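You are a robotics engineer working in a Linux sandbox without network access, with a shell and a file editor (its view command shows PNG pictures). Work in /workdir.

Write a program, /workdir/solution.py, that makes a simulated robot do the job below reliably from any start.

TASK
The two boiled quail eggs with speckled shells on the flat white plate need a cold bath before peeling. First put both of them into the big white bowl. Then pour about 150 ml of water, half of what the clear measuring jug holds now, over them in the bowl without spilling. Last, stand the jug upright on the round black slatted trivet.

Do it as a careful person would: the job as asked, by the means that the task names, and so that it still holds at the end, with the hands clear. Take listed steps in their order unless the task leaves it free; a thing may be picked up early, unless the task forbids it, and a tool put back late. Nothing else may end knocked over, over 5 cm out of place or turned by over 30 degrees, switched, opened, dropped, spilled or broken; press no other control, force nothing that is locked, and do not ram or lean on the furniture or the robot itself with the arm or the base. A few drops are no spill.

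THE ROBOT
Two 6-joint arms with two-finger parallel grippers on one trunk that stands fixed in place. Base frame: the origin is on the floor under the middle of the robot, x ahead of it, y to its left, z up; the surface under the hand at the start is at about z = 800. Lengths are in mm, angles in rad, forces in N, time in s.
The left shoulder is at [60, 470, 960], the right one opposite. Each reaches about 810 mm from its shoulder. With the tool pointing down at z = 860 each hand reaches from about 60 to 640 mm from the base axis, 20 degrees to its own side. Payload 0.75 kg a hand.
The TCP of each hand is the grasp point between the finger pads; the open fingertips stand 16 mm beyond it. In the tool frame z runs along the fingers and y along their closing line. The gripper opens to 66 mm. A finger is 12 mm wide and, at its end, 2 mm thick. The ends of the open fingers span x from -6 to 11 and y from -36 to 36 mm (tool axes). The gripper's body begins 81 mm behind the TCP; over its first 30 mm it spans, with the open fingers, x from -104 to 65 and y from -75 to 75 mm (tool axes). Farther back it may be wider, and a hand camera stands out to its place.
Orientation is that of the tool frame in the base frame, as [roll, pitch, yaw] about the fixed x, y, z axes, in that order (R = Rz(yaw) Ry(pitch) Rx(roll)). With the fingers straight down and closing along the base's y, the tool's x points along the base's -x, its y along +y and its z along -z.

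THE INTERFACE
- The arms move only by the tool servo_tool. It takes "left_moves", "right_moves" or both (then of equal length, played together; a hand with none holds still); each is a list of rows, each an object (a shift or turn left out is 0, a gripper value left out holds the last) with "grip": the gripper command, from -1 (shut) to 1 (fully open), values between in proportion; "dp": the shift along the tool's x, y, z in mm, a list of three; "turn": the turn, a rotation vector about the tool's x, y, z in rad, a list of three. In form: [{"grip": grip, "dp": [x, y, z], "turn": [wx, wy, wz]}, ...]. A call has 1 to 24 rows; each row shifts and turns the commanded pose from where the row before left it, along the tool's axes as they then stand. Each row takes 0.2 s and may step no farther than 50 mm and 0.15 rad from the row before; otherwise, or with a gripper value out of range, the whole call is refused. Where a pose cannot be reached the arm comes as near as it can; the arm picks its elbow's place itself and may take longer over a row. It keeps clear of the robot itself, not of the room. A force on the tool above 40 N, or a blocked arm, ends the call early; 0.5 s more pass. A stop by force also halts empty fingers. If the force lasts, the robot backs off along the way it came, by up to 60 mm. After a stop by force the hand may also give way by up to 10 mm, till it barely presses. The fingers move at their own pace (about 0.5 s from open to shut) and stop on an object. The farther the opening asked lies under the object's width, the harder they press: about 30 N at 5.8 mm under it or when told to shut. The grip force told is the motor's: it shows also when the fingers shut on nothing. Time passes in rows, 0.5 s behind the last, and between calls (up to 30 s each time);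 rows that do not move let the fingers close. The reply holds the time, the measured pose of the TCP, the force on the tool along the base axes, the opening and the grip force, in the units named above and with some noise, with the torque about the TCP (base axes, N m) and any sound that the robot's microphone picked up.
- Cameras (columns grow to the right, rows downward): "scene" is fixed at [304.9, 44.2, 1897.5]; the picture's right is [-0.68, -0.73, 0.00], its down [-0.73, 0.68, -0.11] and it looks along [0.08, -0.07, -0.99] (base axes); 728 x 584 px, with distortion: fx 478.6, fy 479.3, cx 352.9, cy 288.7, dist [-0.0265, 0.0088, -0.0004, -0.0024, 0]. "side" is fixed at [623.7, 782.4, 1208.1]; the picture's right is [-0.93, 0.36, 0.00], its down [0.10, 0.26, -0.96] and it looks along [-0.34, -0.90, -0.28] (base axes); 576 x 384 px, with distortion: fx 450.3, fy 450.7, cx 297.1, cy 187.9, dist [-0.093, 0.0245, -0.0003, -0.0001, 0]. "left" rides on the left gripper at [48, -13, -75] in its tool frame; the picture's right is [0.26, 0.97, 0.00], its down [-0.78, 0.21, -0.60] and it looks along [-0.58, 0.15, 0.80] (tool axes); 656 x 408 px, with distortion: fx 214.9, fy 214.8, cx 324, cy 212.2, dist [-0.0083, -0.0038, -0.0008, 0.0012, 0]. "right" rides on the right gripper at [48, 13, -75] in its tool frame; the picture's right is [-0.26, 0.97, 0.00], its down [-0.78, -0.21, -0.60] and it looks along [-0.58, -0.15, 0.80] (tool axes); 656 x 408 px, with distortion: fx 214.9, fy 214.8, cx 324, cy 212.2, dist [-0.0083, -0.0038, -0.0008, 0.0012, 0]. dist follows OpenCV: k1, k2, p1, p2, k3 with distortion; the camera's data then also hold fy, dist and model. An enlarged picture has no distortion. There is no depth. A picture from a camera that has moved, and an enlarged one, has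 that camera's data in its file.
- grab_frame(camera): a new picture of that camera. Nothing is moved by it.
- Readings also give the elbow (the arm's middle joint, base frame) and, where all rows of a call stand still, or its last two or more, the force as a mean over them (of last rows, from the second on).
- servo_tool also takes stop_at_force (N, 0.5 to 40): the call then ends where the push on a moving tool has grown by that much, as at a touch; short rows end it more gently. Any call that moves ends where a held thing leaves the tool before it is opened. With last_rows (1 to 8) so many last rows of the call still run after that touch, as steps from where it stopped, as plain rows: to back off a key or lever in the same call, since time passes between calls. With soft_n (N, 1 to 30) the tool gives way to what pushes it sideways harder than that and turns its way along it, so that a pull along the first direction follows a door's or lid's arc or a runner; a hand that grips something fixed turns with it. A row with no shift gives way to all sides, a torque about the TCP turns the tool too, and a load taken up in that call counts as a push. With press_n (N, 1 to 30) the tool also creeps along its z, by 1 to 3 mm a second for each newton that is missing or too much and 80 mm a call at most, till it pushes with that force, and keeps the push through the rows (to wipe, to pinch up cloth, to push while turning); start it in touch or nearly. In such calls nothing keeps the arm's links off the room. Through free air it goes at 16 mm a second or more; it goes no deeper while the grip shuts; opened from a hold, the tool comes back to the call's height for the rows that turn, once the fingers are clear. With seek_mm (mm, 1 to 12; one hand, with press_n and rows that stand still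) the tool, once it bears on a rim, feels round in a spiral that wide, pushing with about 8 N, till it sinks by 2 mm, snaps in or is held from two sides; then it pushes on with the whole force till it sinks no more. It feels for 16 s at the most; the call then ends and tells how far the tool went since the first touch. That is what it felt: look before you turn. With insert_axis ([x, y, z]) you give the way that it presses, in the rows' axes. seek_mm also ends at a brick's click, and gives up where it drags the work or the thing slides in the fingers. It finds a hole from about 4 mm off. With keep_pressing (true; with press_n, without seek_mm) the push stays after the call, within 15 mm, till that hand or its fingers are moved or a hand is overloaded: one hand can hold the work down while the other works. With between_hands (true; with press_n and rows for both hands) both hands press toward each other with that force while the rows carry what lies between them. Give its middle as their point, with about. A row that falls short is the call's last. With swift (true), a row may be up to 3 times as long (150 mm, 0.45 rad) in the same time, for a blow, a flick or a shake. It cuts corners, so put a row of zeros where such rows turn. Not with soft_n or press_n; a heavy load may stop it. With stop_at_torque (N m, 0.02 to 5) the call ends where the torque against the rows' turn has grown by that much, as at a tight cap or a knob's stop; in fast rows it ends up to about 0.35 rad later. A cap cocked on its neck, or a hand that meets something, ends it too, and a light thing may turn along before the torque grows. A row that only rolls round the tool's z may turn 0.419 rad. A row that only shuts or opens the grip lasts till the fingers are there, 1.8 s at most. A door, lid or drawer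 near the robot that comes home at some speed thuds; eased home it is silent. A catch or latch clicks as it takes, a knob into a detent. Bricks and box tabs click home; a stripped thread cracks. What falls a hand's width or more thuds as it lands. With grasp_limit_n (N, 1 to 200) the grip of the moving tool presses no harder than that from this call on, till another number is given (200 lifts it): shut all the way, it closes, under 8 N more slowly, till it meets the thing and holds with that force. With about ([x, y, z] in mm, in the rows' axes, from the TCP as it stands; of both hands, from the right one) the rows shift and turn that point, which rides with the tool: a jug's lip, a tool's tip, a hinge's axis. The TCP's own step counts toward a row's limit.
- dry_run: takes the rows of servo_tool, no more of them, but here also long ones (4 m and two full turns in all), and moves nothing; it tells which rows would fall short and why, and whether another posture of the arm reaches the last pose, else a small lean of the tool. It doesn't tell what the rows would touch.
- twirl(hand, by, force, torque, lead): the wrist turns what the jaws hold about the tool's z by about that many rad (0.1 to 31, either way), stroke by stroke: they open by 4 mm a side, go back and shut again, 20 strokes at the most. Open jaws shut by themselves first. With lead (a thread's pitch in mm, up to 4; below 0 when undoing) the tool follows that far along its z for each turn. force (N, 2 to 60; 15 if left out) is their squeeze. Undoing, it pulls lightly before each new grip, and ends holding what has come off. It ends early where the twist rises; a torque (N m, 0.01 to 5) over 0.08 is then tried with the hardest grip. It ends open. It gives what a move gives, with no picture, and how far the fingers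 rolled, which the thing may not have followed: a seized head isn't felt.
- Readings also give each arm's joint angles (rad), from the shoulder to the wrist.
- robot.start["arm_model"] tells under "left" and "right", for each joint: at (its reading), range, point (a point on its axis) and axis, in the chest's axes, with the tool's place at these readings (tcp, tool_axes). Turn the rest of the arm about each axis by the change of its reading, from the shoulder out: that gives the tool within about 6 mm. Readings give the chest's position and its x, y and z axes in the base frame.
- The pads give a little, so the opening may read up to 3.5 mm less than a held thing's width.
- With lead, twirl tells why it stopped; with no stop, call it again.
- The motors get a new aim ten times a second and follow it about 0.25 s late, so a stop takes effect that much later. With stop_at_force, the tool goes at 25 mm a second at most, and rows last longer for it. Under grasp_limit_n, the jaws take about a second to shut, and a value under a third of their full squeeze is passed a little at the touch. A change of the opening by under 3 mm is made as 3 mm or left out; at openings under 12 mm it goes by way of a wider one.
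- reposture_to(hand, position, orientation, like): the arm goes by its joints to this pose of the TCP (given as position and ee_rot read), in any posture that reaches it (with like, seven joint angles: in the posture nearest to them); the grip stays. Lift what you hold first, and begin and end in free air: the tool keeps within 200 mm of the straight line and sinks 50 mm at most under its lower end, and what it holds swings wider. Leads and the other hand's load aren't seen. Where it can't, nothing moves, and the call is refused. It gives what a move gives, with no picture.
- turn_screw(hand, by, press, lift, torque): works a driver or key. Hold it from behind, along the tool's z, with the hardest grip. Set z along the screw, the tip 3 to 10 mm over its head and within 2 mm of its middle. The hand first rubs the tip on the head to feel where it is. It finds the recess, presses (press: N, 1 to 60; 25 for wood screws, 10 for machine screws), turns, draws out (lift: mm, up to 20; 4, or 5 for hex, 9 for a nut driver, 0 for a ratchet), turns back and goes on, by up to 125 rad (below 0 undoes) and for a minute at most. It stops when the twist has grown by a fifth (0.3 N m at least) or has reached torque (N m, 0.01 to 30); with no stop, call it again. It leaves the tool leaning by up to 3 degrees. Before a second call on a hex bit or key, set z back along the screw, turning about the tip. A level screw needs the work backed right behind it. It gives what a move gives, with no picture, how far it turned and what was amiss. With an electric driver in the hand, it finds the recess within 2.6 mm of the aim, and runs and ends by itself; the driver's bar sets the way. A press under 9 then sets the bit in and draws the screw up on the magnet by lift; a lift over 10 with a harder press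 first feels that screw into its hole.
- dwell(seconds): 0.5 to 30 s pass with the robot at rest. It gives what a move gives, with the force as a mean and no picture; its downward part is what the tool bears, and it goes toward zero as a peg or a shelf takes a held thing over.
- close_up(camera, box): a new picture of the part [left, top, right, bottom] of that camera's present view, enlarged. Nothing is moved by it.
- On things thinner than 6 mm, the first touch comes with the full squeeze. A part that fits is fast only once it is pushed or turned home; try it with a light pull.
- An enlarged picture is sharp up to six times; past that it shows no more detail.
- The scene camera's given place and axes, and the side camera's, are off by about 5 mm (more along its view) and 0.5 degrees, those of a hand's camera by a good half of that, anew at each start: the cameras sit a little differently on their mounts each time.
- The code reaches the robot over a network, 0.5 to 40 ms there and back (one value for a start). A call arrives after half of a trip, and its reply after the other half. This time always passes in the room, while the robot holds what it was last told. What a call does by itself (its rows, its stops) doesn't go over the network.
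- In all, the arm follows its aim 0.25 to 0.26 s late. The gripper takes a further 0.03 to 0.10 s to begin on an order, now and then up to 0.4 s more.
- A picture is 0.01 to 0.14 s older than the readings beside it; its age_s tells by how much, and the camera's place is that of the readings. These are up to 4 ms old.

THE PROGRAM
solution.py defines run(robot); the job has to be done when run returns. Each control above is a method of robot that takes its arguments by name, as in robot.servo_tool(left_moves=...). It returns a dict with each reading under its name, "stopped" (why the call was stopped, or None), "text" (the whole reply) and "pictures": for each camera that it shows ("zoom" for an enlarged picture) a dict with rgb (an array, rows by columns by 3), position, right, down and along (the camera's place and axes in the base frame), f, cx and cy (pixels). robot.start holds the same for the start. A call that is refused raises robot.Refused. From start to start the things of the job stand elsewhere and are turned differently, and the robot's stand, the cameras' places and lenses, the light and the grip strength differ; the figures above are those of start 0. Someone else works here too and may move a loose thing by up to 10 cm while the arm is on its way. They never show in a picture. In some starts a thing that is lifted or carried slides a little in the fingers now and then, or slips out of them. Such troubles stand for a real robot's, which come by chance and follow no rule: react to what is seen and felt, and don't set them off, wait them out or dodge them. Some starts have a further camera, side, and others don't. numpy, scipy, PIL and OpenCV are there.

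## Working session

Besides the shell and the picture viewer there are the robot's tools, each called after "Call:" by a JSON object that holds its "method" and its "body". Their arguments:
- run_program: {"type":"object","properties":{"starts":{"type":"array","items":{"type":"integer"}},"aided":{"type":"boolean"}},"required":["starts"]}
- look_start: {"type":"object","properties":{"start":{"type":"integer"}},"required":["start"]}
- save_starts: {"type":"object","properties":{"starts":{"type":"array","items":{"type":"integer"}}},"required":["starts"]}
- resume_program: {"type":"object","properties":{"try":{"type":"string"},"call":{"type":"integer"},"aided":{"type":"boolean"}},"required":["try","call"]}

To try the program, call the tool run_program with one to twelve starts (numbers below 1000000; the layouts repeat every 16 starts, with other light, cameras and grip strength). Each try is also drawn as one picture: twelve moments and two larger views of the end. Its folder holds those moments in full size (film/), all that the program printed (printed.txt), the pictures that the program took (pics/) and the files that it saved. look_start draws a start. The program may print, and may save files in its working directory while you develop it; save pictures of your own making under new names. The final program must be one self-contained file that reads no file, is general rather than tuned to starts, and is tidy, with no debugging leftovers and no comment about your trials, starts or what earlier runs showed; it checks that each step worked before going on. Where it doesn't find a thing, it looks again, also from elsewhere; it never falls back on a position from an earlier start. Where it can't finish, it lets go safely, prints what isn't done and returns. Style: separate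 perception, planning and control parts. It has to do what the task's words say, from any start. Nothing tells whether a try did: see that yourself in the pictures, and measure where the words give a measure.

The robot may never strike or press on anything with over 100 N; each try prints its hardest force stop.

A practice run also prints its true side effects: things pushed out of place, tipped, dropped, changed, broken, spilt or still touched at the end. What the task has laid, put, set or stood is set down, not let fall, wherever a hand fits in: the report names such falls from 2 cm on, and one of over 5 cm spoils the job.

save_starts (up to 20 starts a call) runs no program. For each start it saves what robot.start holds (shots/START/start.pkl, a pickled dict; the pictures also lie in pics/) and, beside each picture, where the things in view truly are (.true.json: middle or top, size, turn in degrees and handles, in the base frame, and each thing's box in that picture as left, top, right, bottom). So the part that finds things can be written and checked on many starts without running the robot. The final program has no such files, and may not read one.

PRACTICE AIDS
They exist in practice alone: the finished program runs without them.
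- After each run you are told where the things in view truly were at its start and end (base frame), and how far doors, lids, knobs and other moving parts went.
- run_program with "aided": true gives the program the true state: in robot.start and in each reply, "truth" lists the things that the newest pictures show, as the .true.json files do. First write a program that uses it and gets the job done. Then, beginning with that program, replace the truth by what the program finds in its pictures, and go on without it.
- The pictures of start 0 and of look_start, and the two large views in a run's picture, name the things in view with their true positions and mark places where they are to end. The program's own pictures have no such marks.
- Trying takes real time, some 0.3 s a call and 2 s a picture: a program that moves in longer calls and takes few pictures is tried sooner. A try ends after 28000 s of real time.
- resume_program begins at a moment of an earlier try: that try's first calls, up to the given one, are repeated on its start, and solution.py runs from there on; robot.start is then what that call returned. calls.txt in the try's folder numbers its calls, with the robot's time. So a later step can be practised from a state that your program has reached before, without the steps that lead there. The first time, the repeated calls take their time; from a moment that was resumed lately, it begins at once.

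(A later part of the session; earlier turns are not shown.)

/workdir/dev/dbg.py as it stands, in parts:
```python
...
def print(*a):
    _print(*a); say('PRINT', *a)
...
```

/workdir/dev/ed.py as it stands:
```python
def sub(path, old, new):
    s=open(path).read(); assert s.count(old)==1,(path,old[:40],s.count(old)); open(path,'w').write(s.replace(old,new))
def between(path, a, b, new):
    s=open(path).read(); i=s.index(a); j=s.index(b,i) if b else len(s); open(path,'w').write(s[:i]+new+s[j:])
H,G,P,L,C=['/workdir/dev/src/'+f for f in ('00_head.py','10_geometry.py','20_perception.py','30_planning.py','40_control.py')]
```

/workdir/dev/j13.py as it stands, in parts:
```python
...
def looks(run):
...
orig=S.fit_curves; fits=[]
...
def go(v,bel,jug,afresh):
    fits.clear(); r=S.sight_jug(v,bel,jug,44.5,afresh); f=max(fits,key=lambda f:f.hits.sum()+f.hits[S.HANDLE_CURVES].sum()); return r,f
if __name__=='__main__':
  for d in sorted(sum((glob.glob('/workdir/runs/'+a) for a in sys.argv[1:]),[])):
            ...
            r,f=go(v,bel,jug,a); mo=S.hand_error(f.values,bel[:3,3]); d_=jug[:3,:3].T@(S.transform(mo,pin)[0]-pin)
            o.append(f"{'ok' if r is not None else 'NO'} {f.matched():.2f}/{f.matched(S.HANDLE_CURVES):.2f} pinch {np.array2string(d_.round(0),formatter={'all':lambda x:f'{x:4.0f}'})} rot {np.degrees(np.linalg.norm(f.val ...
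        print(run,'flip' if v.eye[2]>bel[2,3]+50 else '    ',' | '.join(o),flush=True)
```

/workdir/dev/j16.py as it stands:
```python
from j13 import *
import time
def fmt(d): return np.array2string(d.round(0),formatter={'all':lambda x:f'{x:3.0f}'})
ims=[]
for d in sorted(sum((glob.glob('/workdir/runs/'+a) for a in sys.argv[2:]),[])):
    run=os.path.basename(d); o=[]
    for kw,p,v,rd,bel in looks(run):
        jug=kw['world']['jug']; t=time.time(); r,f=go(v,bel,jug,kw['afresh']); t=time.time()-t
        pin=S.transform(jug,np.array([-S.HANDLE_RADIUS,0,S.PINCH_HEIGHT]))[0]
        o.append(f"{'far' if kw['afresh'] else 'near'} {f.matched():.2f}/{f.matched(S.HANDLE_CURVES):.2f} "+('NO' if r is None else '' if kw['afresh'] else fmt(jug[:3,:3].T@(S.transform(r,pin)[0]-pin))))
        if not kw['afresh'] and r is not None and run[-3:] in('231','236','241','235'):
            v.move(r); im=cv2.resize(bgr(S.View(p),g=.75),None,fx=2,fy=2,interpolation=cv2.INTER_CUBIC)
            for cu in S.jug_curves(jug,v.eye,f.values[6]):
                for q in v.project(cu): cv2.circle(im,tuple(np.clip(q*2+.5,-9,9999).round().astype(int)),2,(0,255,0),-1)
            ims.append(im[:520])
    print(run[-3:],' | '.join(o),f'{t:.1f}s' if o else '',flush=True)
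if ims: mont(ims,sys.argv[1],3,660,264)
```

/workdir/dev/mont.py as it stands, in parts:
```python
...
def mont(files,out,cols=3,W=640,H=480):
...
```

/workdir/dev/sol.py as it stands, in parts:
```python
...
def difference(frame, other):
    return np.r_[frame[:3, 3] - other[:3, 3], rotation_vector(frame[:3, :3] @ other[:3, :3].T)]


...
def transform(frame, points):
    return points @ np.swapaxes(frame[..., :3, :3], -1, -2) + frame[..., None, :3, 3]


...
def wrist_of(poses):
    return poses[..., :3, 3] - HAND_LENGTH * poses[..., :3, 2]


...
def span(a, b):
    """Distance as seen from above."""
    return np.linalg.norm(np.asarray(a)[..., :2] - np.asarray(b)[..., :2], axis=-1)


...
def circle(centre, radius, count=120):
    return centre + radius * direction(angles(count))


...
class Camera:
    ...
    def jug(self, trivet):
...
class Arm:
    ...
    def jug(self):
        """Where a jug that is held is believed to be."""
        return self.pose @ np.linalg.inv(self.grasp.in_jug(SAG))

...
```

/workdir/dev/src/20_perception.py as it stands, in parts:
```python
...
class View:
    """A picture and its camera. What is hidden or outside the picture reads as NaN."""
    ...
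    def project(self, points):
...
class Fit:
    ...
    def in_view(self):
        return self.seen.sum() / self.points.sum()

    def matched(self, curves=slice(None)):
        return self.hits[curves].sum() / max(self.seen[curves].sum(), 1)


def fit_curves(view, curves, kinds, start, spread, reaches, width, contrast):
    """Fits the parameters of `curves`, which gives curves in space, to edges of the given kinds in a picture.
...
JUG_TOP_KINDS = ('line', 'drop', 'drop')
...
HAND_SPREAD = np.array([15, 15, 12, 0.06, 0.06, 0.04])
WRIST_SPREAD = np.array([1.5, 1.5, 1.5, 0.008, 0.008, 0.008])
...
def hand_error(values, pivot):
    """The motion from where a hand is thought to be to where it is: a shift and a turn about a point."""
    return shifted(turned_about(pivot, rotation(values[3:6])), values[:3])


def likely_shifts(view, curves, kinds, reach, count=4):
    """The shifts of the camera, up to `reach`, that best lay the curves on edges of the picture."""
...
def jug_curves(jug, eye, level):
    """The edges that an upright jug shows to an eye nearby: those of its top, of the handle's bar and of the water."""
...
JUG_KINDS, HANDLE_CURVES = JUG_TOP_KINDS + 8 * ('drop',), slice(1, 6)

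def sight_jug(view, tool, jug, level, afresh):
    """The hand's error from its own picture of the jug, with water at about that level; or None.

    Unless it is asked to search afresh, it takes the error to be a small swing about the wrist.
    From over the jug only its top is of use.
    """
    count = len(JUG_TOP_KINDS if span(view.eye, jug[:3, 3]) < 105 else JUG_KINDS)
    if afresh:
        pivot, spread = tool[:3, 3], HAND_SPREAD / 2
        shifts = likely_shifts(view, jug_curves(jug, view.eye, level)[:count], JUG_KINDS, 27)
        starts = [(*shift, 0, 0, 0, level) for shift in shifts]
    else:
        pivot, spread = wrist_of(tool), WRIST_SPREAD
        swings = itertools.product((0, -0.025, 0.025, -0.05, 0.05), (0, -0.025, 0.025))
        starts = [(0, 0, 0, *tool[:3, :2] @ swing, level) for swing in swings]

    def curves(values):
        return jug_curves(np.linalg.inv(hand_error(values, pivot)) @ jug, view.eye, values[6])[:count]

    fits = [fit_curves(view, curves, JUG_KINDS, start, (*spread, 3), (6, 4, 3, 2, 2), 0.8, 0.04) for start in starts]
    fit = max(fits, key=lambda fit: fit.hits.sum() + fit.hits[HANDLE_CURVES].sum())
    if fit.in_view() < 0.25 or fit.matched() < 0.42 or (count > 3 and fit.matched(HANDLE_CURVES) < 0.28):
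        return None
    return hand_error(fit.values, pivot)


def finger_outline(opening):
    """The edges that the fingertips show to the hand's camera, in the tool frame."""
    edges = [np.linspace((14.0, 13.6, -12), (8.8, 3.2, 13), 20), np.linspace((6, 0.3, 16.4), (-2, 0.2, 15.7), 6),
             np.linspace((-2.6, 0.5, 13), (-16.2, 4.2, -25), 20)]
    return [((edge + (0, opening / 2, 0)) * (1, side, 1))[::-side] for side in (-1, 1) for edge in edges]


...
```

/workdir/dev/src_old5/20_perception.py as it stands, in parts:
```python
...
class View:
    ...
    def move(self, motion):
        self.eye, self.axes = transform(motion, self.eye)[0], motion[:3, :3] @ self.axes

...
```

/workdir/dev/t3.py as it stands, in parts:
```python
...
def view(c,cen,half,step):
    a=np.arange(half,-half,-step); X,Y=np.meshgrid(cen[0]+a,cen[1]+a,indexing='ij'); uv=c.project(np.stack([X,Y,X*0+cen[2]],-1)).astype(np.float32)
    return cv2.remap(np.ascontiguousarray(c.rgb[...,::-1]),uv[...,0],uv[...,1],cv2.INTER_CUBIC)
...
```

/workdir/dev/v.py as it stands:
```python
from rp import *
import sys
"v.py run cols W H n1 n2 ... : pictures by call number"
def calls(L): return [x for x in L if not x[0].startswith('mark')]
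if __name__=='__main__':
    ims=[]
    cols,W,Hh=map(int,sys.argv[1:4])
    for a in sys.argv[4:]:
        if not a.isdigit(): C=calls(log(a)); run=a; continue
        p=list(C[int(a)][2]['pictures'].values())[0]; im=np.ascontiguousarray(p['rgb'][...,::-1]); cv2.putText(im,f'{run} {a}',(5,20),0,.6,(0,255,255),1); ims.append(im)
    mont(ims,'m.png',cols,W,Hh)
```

View /workdir/dev/m.png

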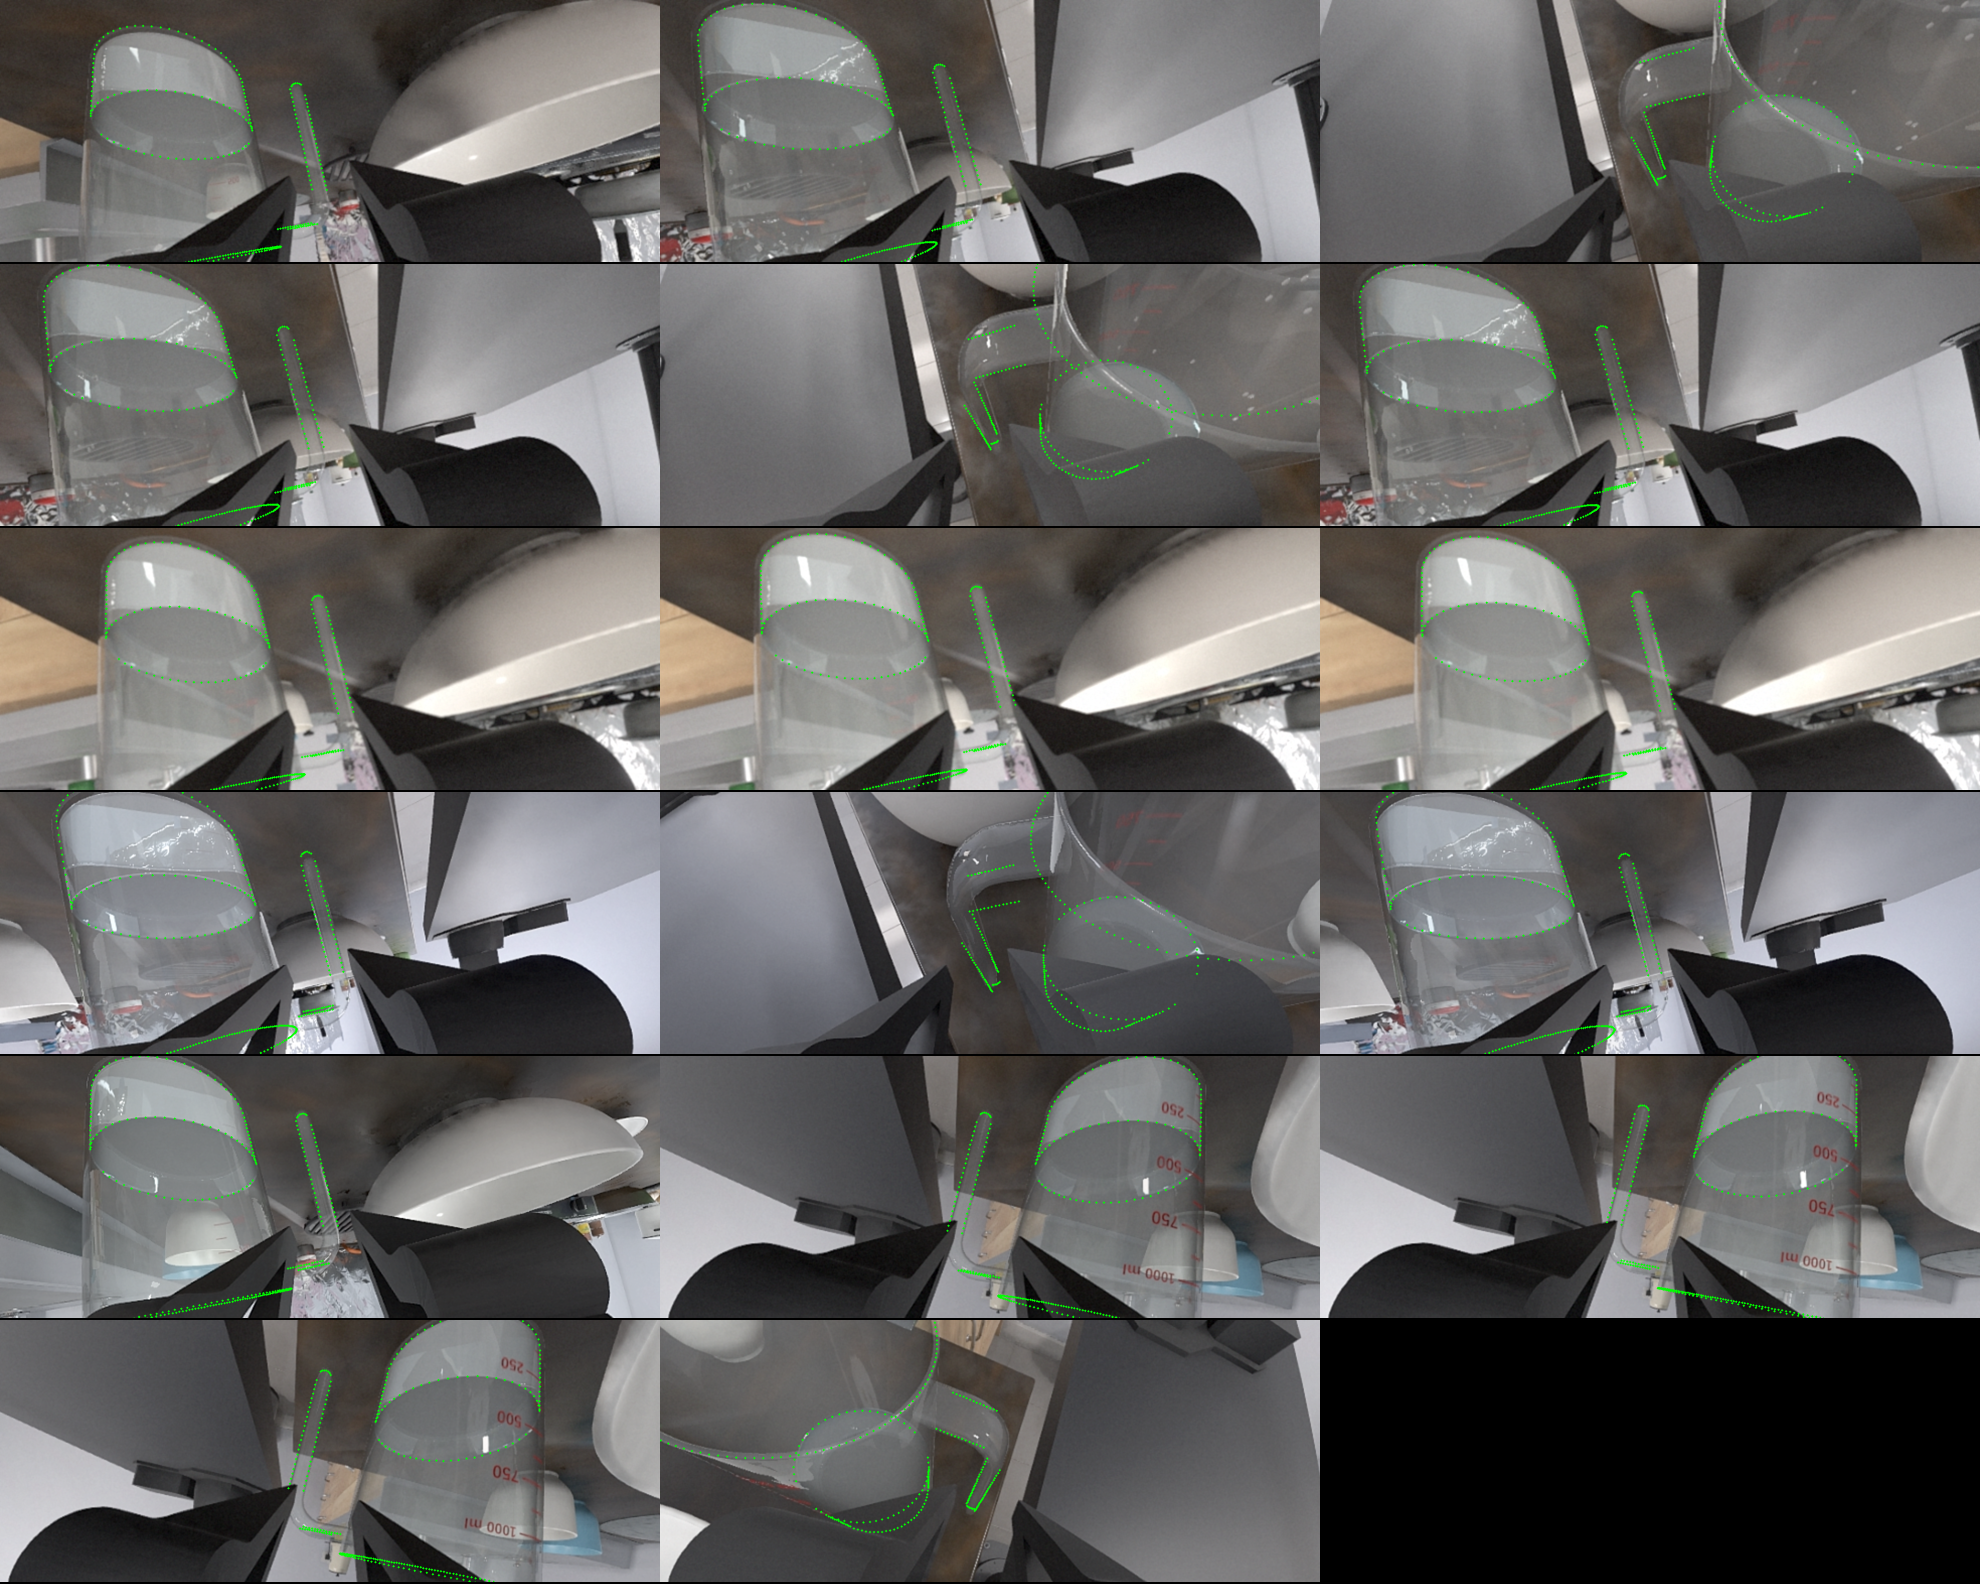

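```bash
cd /workdir/dev && cp src/20_perception.py /tmp/p_before.py && python - <<'E'
from ed import *
s=open(P).read()
a=s.index('def sight_jug('); b=s.index('def finger_outline(')
new='''def sight_jug(view, tool, jug, level, afresh):
    """The hand's error from its own picture of the jug, with water at about that level; or None.

    Unless it is asked to search afresh, it takes the error to be a small shift or a small swing about the wrist.
    From over the jug only its top is of use.
    """
    count = len(JUG_TOP_KINDS if span(view.eye, jug[:3, 3]) < 105 else JUG_KINDS)
    pivot, spread = (tool[:3, 3], HAND_SPREAD / 2) if afresh else (wrist_of(tool), WRIST_SPREAD)
    shifts = likely_shifts(view, jug_curves(jug, view.eye, level)[:count], JUG_KINDS, 27 if afresh else 14)
    swings = [] if afresh else itertools.product((0, -0.025, 0.025, -0.05, 0.05), (0, -0.025, 0.025))
    starts = [(*shift, 0, 0, 0, level) for shift in shifts]
    starts += [(0, 0, 0, *tool[:3, :2] @ swing, level) for swing in swings]

    def curves(values):
        return jug_curves(np.linalg.inv(hand_error(values, pivot)) @ jug, view.eye, values[6])[:count]

    fits = [fit_curves(view, curves, JUG_KINDS, start, (*spread, 3), (6, 4, 3, 2, 2), 0.8, 0.04) for start in starts]
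    fit = max(fits, key=lambda fit: fit.hits.sum() + fit.hits[HANDLE_CURVES].sum())
    if fit.in_view() < 0.25 or fit.matched() < 0.42 or (count > 3 and fit.matched(HANDLE_CURVES) < 0.28):
        return None
    return hand_error(fit.values, pivot)


'''
open(P,'w').write(s[:a]+new+s[b:])
E
time python j16.py m.png '036_231' '036_236' '036_241' '036_235' '036_238'
```

```text
real	0m0.387s
user	0m0.513s
sys	0m0.045s
```

```bash
cd /workdir/dev && ls /workdir/runs | tail -14; time python j16.py m.png '036_*231' '036_*236' '036_*238'
```

```text
034_start227
035_start225
036_start221
036_start228
036_start230
036_start231
036_start232
036_start233
036_start234
036_start235
036_start236
036_start238
036_start239
036_start241
231 far 0.74/0.73  | near 0.73/0.76 [-10  -9  -3] | far 0.80/0.39  | far 0.73/0.63  | near 0.71/0.56 [-13   3   1] | far 0.39/0.49 NO | near 0.44/0.63 [  3 -10   5] | far 0.72/0.64  | near 0.70/0.53 [-13   3   0] | far 0.63/0.47  | near 0.49/0.64 [  4  -7   2] | far 0.73/0.59  | near 0.67/0.53 [-12   3   1] 5.9s
236 far 0.60/0.49  | near 0.62/0.59 [  4  -7  -1] | far 0.75/0.51  | near 0.49/0.52 [  4   2   5] | far 0.61/0.47  | near 0.71/0.63 [  4  -7  -1] 7.2s
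238 far 0.61/0.60  | near 0.54/0.51 [  2   0  -0] 6.2s
real	1m18.638s
user	1m18.533s
sys	0m0.300s
```

```bash
cd /workdir/dev && cat > j17.py <<'E'
from j13 import *
ims=[]
def fmt(d): return np.array2string(d.round(0),formatter={'all':lambda x:f'{x:3.0f}'})
for d in sorted(sum((glob.glob('/workdir/runs/'+a) for a in sys.argv[2:]),[])):
    run=os.path.basename(d)
    for kw,p,v,rd,bel in looks(run):
        if v.eye[2]<bel[2,3]+50: continue
        jug=kw['world']['jug']
        r,f=go(v,bel,jug,kw['afresh'])
        print(run,kw['afresh'],'eye in jug',fmt(S.transform(np.linalg.inv(jug),v.eye)[0]),'seen',f.seen,'hits',f.hits,'val',f.values.round(3))
        pivot=bel[:3,3] if kw['afresh'] else S.wrist_of(bel)
        im=cv2.resize(bgr(S.View(p),g=.7),None,fx=1.5,fy=1.5,interpolation=cv2.INTER_CUBIC)
        for cu in S.jug_curves(jug,v.eye,44.5):
            for q in v.project(cu): cv2.circle(im,tuple(np.clip(q*1.5+.25,-9,9999).round().astype(int)),1,(0,0,255),-1)
        v.move(S.hand_error(f.values,pivot))
        for cu in S.jug_curves(jug,v.eye,f.values[6]):
            for q in v.project(cu): cv2.circle(im,tuple(np.clip(q*1.5+.25,-9,9999).round().astype(int)),1,(0,255,0),-1)
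        ims.append(im)
mont(ims,sys.argv[1],2,984,612)
E
python j17.py m.png '036_*231' '036_*236'
```

```text
036_start231 True eye in jug [  3 -92 285] seen [117  14  14] hits [105   3   8] val [-6.12  7.79 -0.76 -0.02 -0.08  0.04 44.5 ]
036_start231 True eye in jug [-79 -75 265] seen [126  14  14  11   8   0   1   0   0   2  17] hits [37 14  2  4  3  0  0  0  0  0 16] val [-28.99 -28.6   10.47   0.01  -0.02   0.06  49.96]
036_start231 False eye in jug [-79 -76 215] seen [51 14 14 24 24  7  1  0  0  3 20] hits [12  6 11 18 17  0  0  0  0  0  5] val [ 3.43 -9.46  6.58 -0.01 -0.01  0.01 44.69]
036_start231 True eye in jug [-80 -75 263] seen [70 14 14  6  2  0  0  0  0  2 16] hits [46  4 12  1  0  0  0  0  0  0 15] val [-22.89  -2.98   1.14  -0.08   0.02  -0.    37.37]
036_start231 False eye in jug [-80 -76 216] seen [47 14 14 24 24  7  0  0  0  2 19] hits [13  7 12 18 16  0  0  0  0  0  8] val [ 2.16 -7.93  2.03  0.   -0.01  0.   46.59]
036_start236 True eye in jug [-71 -82 255] seen [95 14  2 24  0  3  0  0  0  0  0] hits [81 14  0  8  0  0  0  0  0  0  0] val [ -2.22 -11.53  11.79   0.01   0.01   0.01  44.5 ]
036_start236 False eye in jug [-69 -83 204] seen [36 14 14 24 24  7  0  0  0  0 15] hits [ 8 11  1 15 11  5  0  0  0  0 14] val [-4.39 -0.83 -0.72  0.02 -0.01 -0.03 54.75]
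```

View /workdir/dev/m.png

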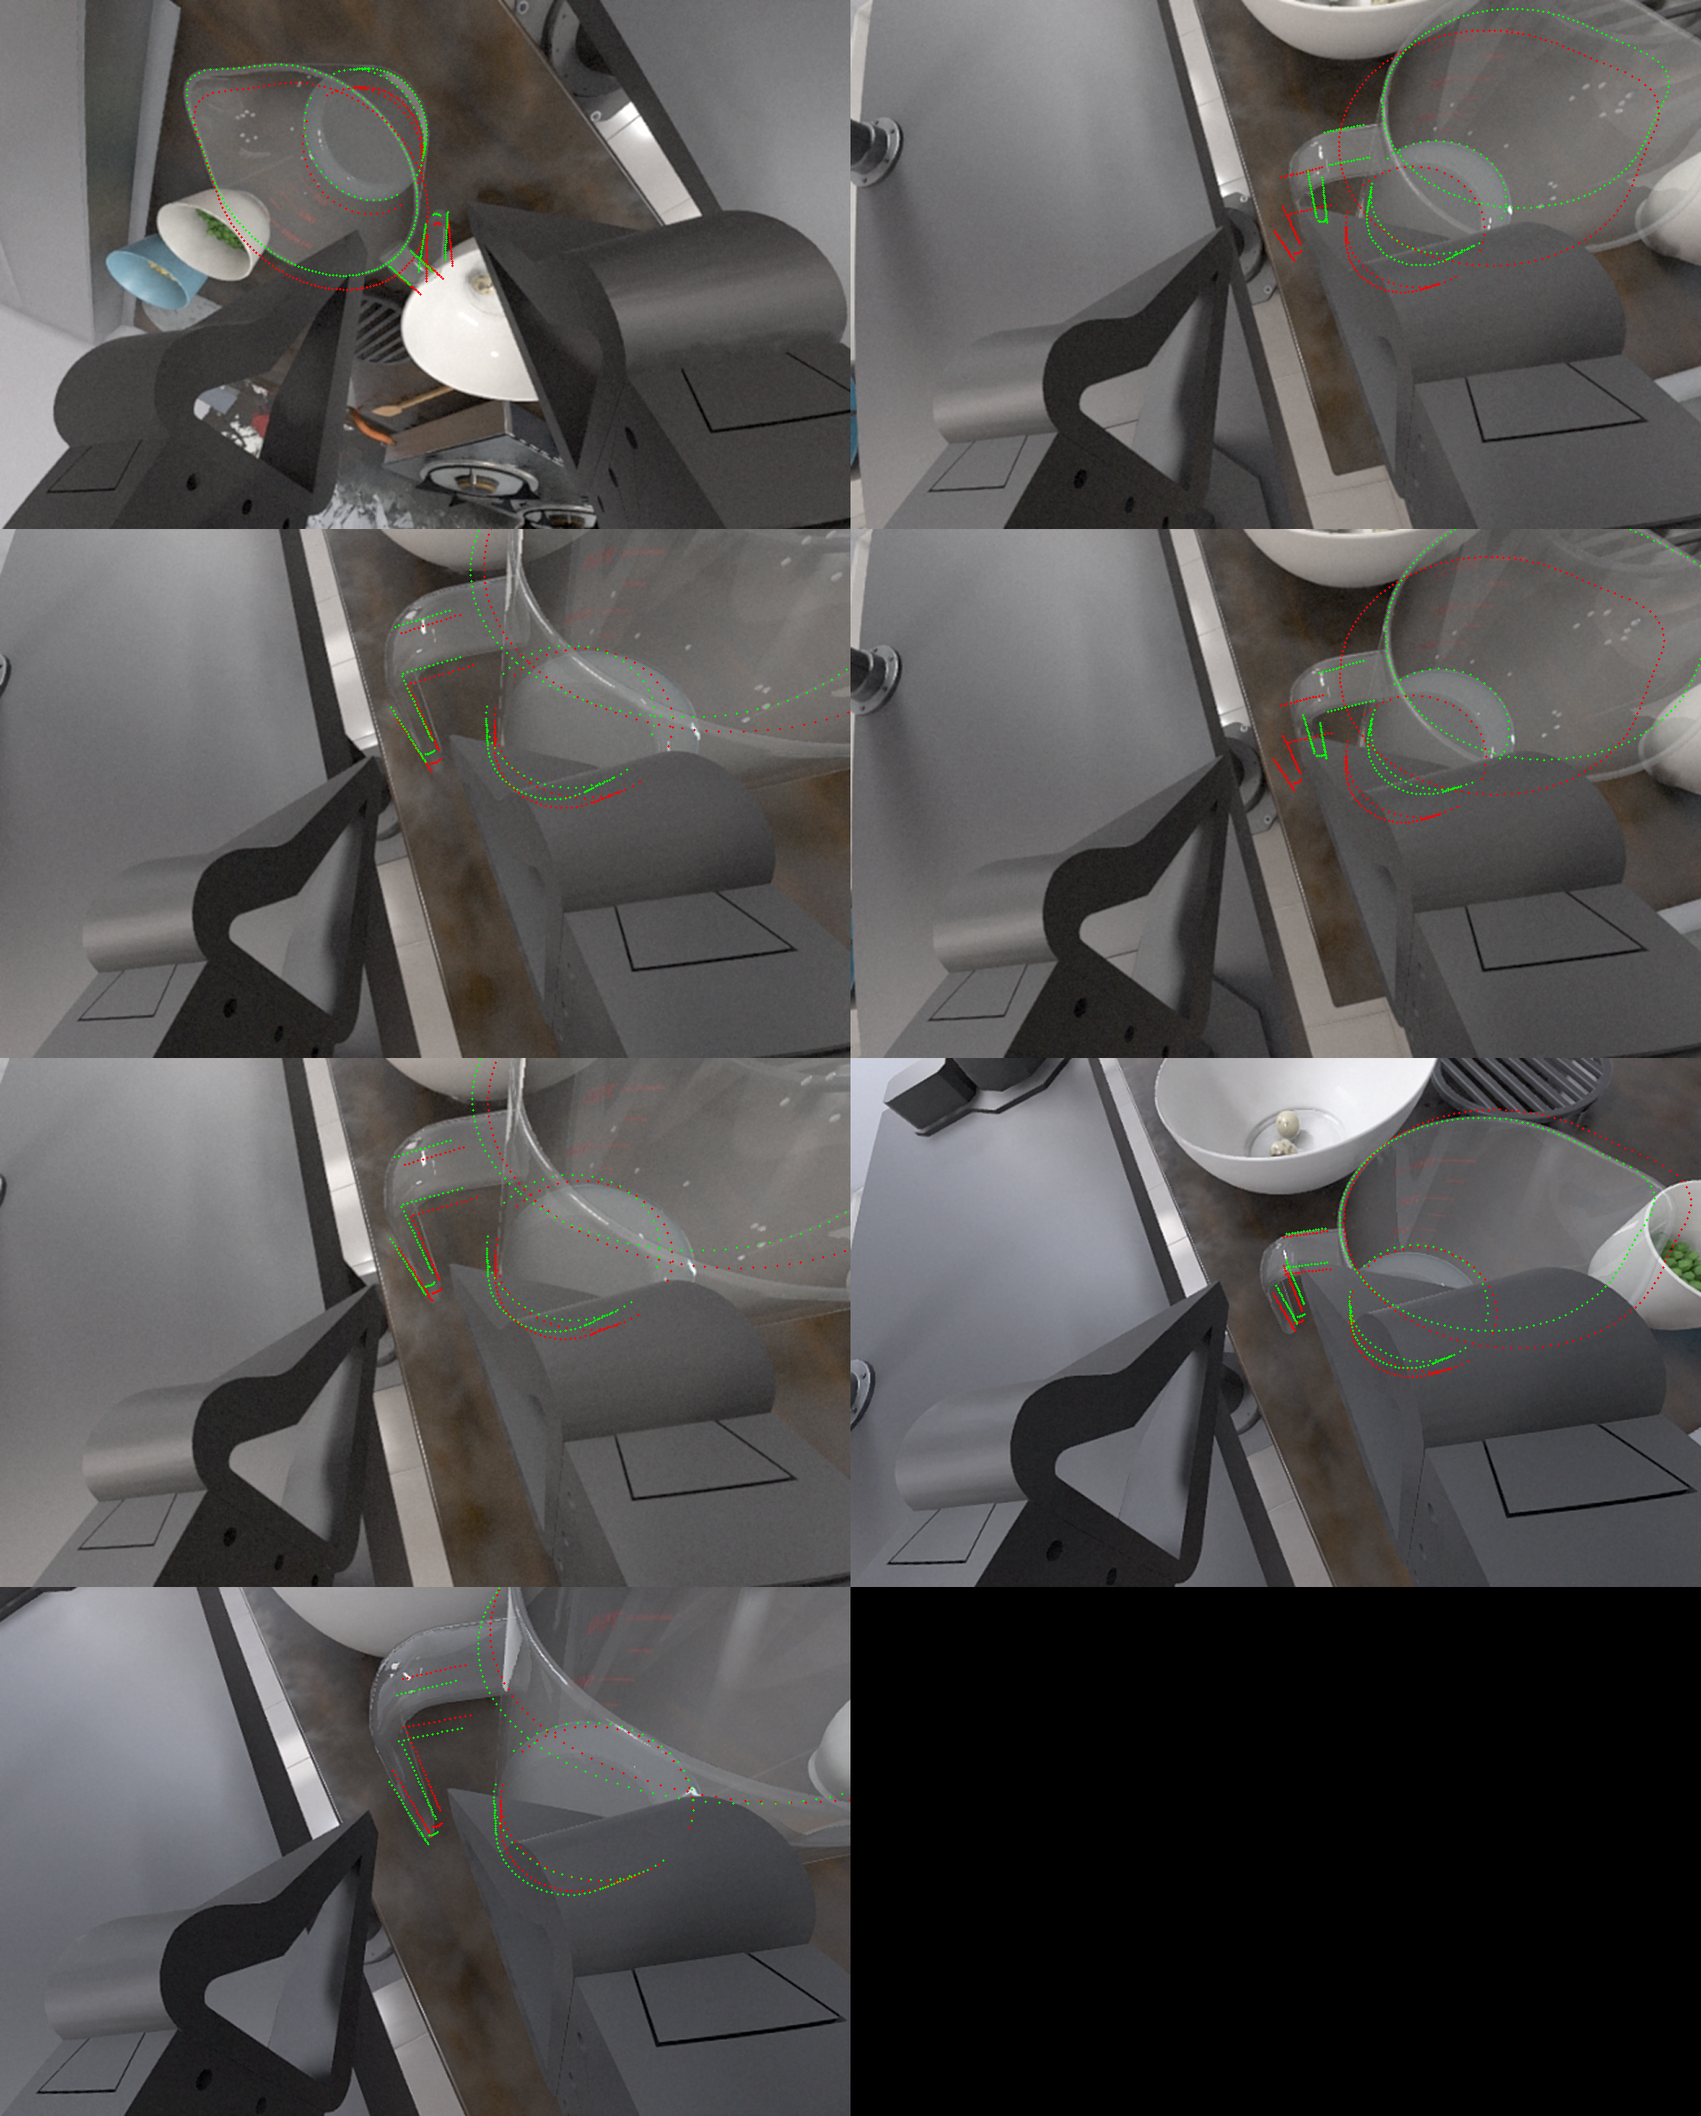

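```bash
cd /workdir/dev && cat > j18.py <<'E'
from j13 import *
import pickle
from multiprocessing import Pool
def fmt(d): return np.array2string(np.asarray(d).round(0),formatter={'all':lambda x:f'{x:3.0f}'})
def wide(v,bel,jug,n=14):
    rng=np.random.default_rng(0); pivot=bel[:3,3]; res=[]
    count=3 if S.span(v.eye,jug[:3,3])<105 else 11
    def curves(values): return S.jug_curves(np.linalg.inv(S.hand_error(values,pivot))@jug,v.eye,values[6])[:count]
    for k in range(n):
        r=np.zeros(3) if k==0 else rng.normal(0,.045,3)
        R=S.hand_error(np.r_[0,0,0,r],pivot)
        cs=S.jug_curves(np.linalg.inv(R)@jug,v.eye,44.5)[:count]
        for sh in S.likely_shifts(v,cs,S.JUG_KINDS,40,3):
            f=orig(v,curves,S.JUG_KINDS,(*(R[:3,:3]@sh),*r,44.5),(*S.HAND_SPREAD,3),(6,4,3,2,2),.8,.04)
            res.append(f)
    res.sort(key=lambda f:-f.hits.sum())
    return res[0]
def one(d):
    out=[]
    for kw,p,v,rd,bel in looks(os.path.basename(d)):
        if v.eye[2]<bel[2,3]+50: continue
        jug=kw['world']['jug']; f=wide(v,bel,jug); m=S.hand_error(f.values,bel[:3,3]); e=S.difference(m@bel,rd)
        print(d[-3:],kw['afresh'],f'{f.matched():.2f}',f.hits[:6],f.seen[:6],'val',fmt(f.values[:3]),fmt(np.degrees(f.values[3:6])),'total',fmt(e[:3]),fmt(np.degrees(e[3:])),flush=True)
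        im=cv2.resize(bgr(S.View(p),g=.7),None,fx=1.5,fy=1.5,interpolation=cv2.INTER_CUBIC); v.move(m)
        for cu in S.jug_curves(jug,v.eye,f.values[6]):
            for q in v.project(cu): cv2.circle(im,tuple(np.clip(q*1.5+.25,-9,9999).round().astype(int)),1,(0,255,0),-1)
        out.append(im[:400,200:])
    return out
if __name__=='__main__':
    ds=sorted(sum((glob.glob('/workdir/runs/'+a) for a in sys.argv[2:]),[]))
    with Pool(2) as pl: ims=sum(pl.map(one,ds,1),[])
    mont(ims,sys.argv[1],2,784,400)
E
time OMP_NUM_THREADS=1 python j18.py m.png '036_*231' '036_*236'
```

```text
231 True 0.81 [106   5   6] [117  14  14] val [ -6   8  -1] [ -1  -5   3] total [ -6   8  -1] [ -1  -5   3]
236 True 0.74 [92 12  1  1 18  1] [95 14  4 24 24  7] val [  0  -2  -3] [  0  -3   0] total [  0  -2  -3] [  0  -3   0]
231 True 0.40 [38 14  2  3  3  0] [127  14  14  12   8   0] val [-30 -31  11] [  1  -2   4] total [-30 -31  11] [  1  -2   4]
236 False 0.42 [20  4  4  9  9  0] [44 14 14 21 24  1] val [ 40 -44 -21] [  2  -6  -3] total [ 38 -55 -10] [  3  -5  -2]
231 False 0.56 [34  2 14 20  7  2] [56 14 14 24 15  3] val [-17 -10  10] [ -3  -5   0] total [-39 -14  10] [ -7  -4   0]
231 True 0.37 [46 11  1  2  3  0] [141  14  14  15  10   0] val [-44 -45  24] [  4  -0   0] total [-44 -45  24] [  4  -0   0]
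231 False 0.63 [28  3 13 15  8  0] [50 14 14 15 13  0] val [-10  -8   2] [  2  -2   3] total [-33 -12   3] [ -2  -1   2]
real	1m26.261s
user	2m1.657s
sys	0m0.870s
```

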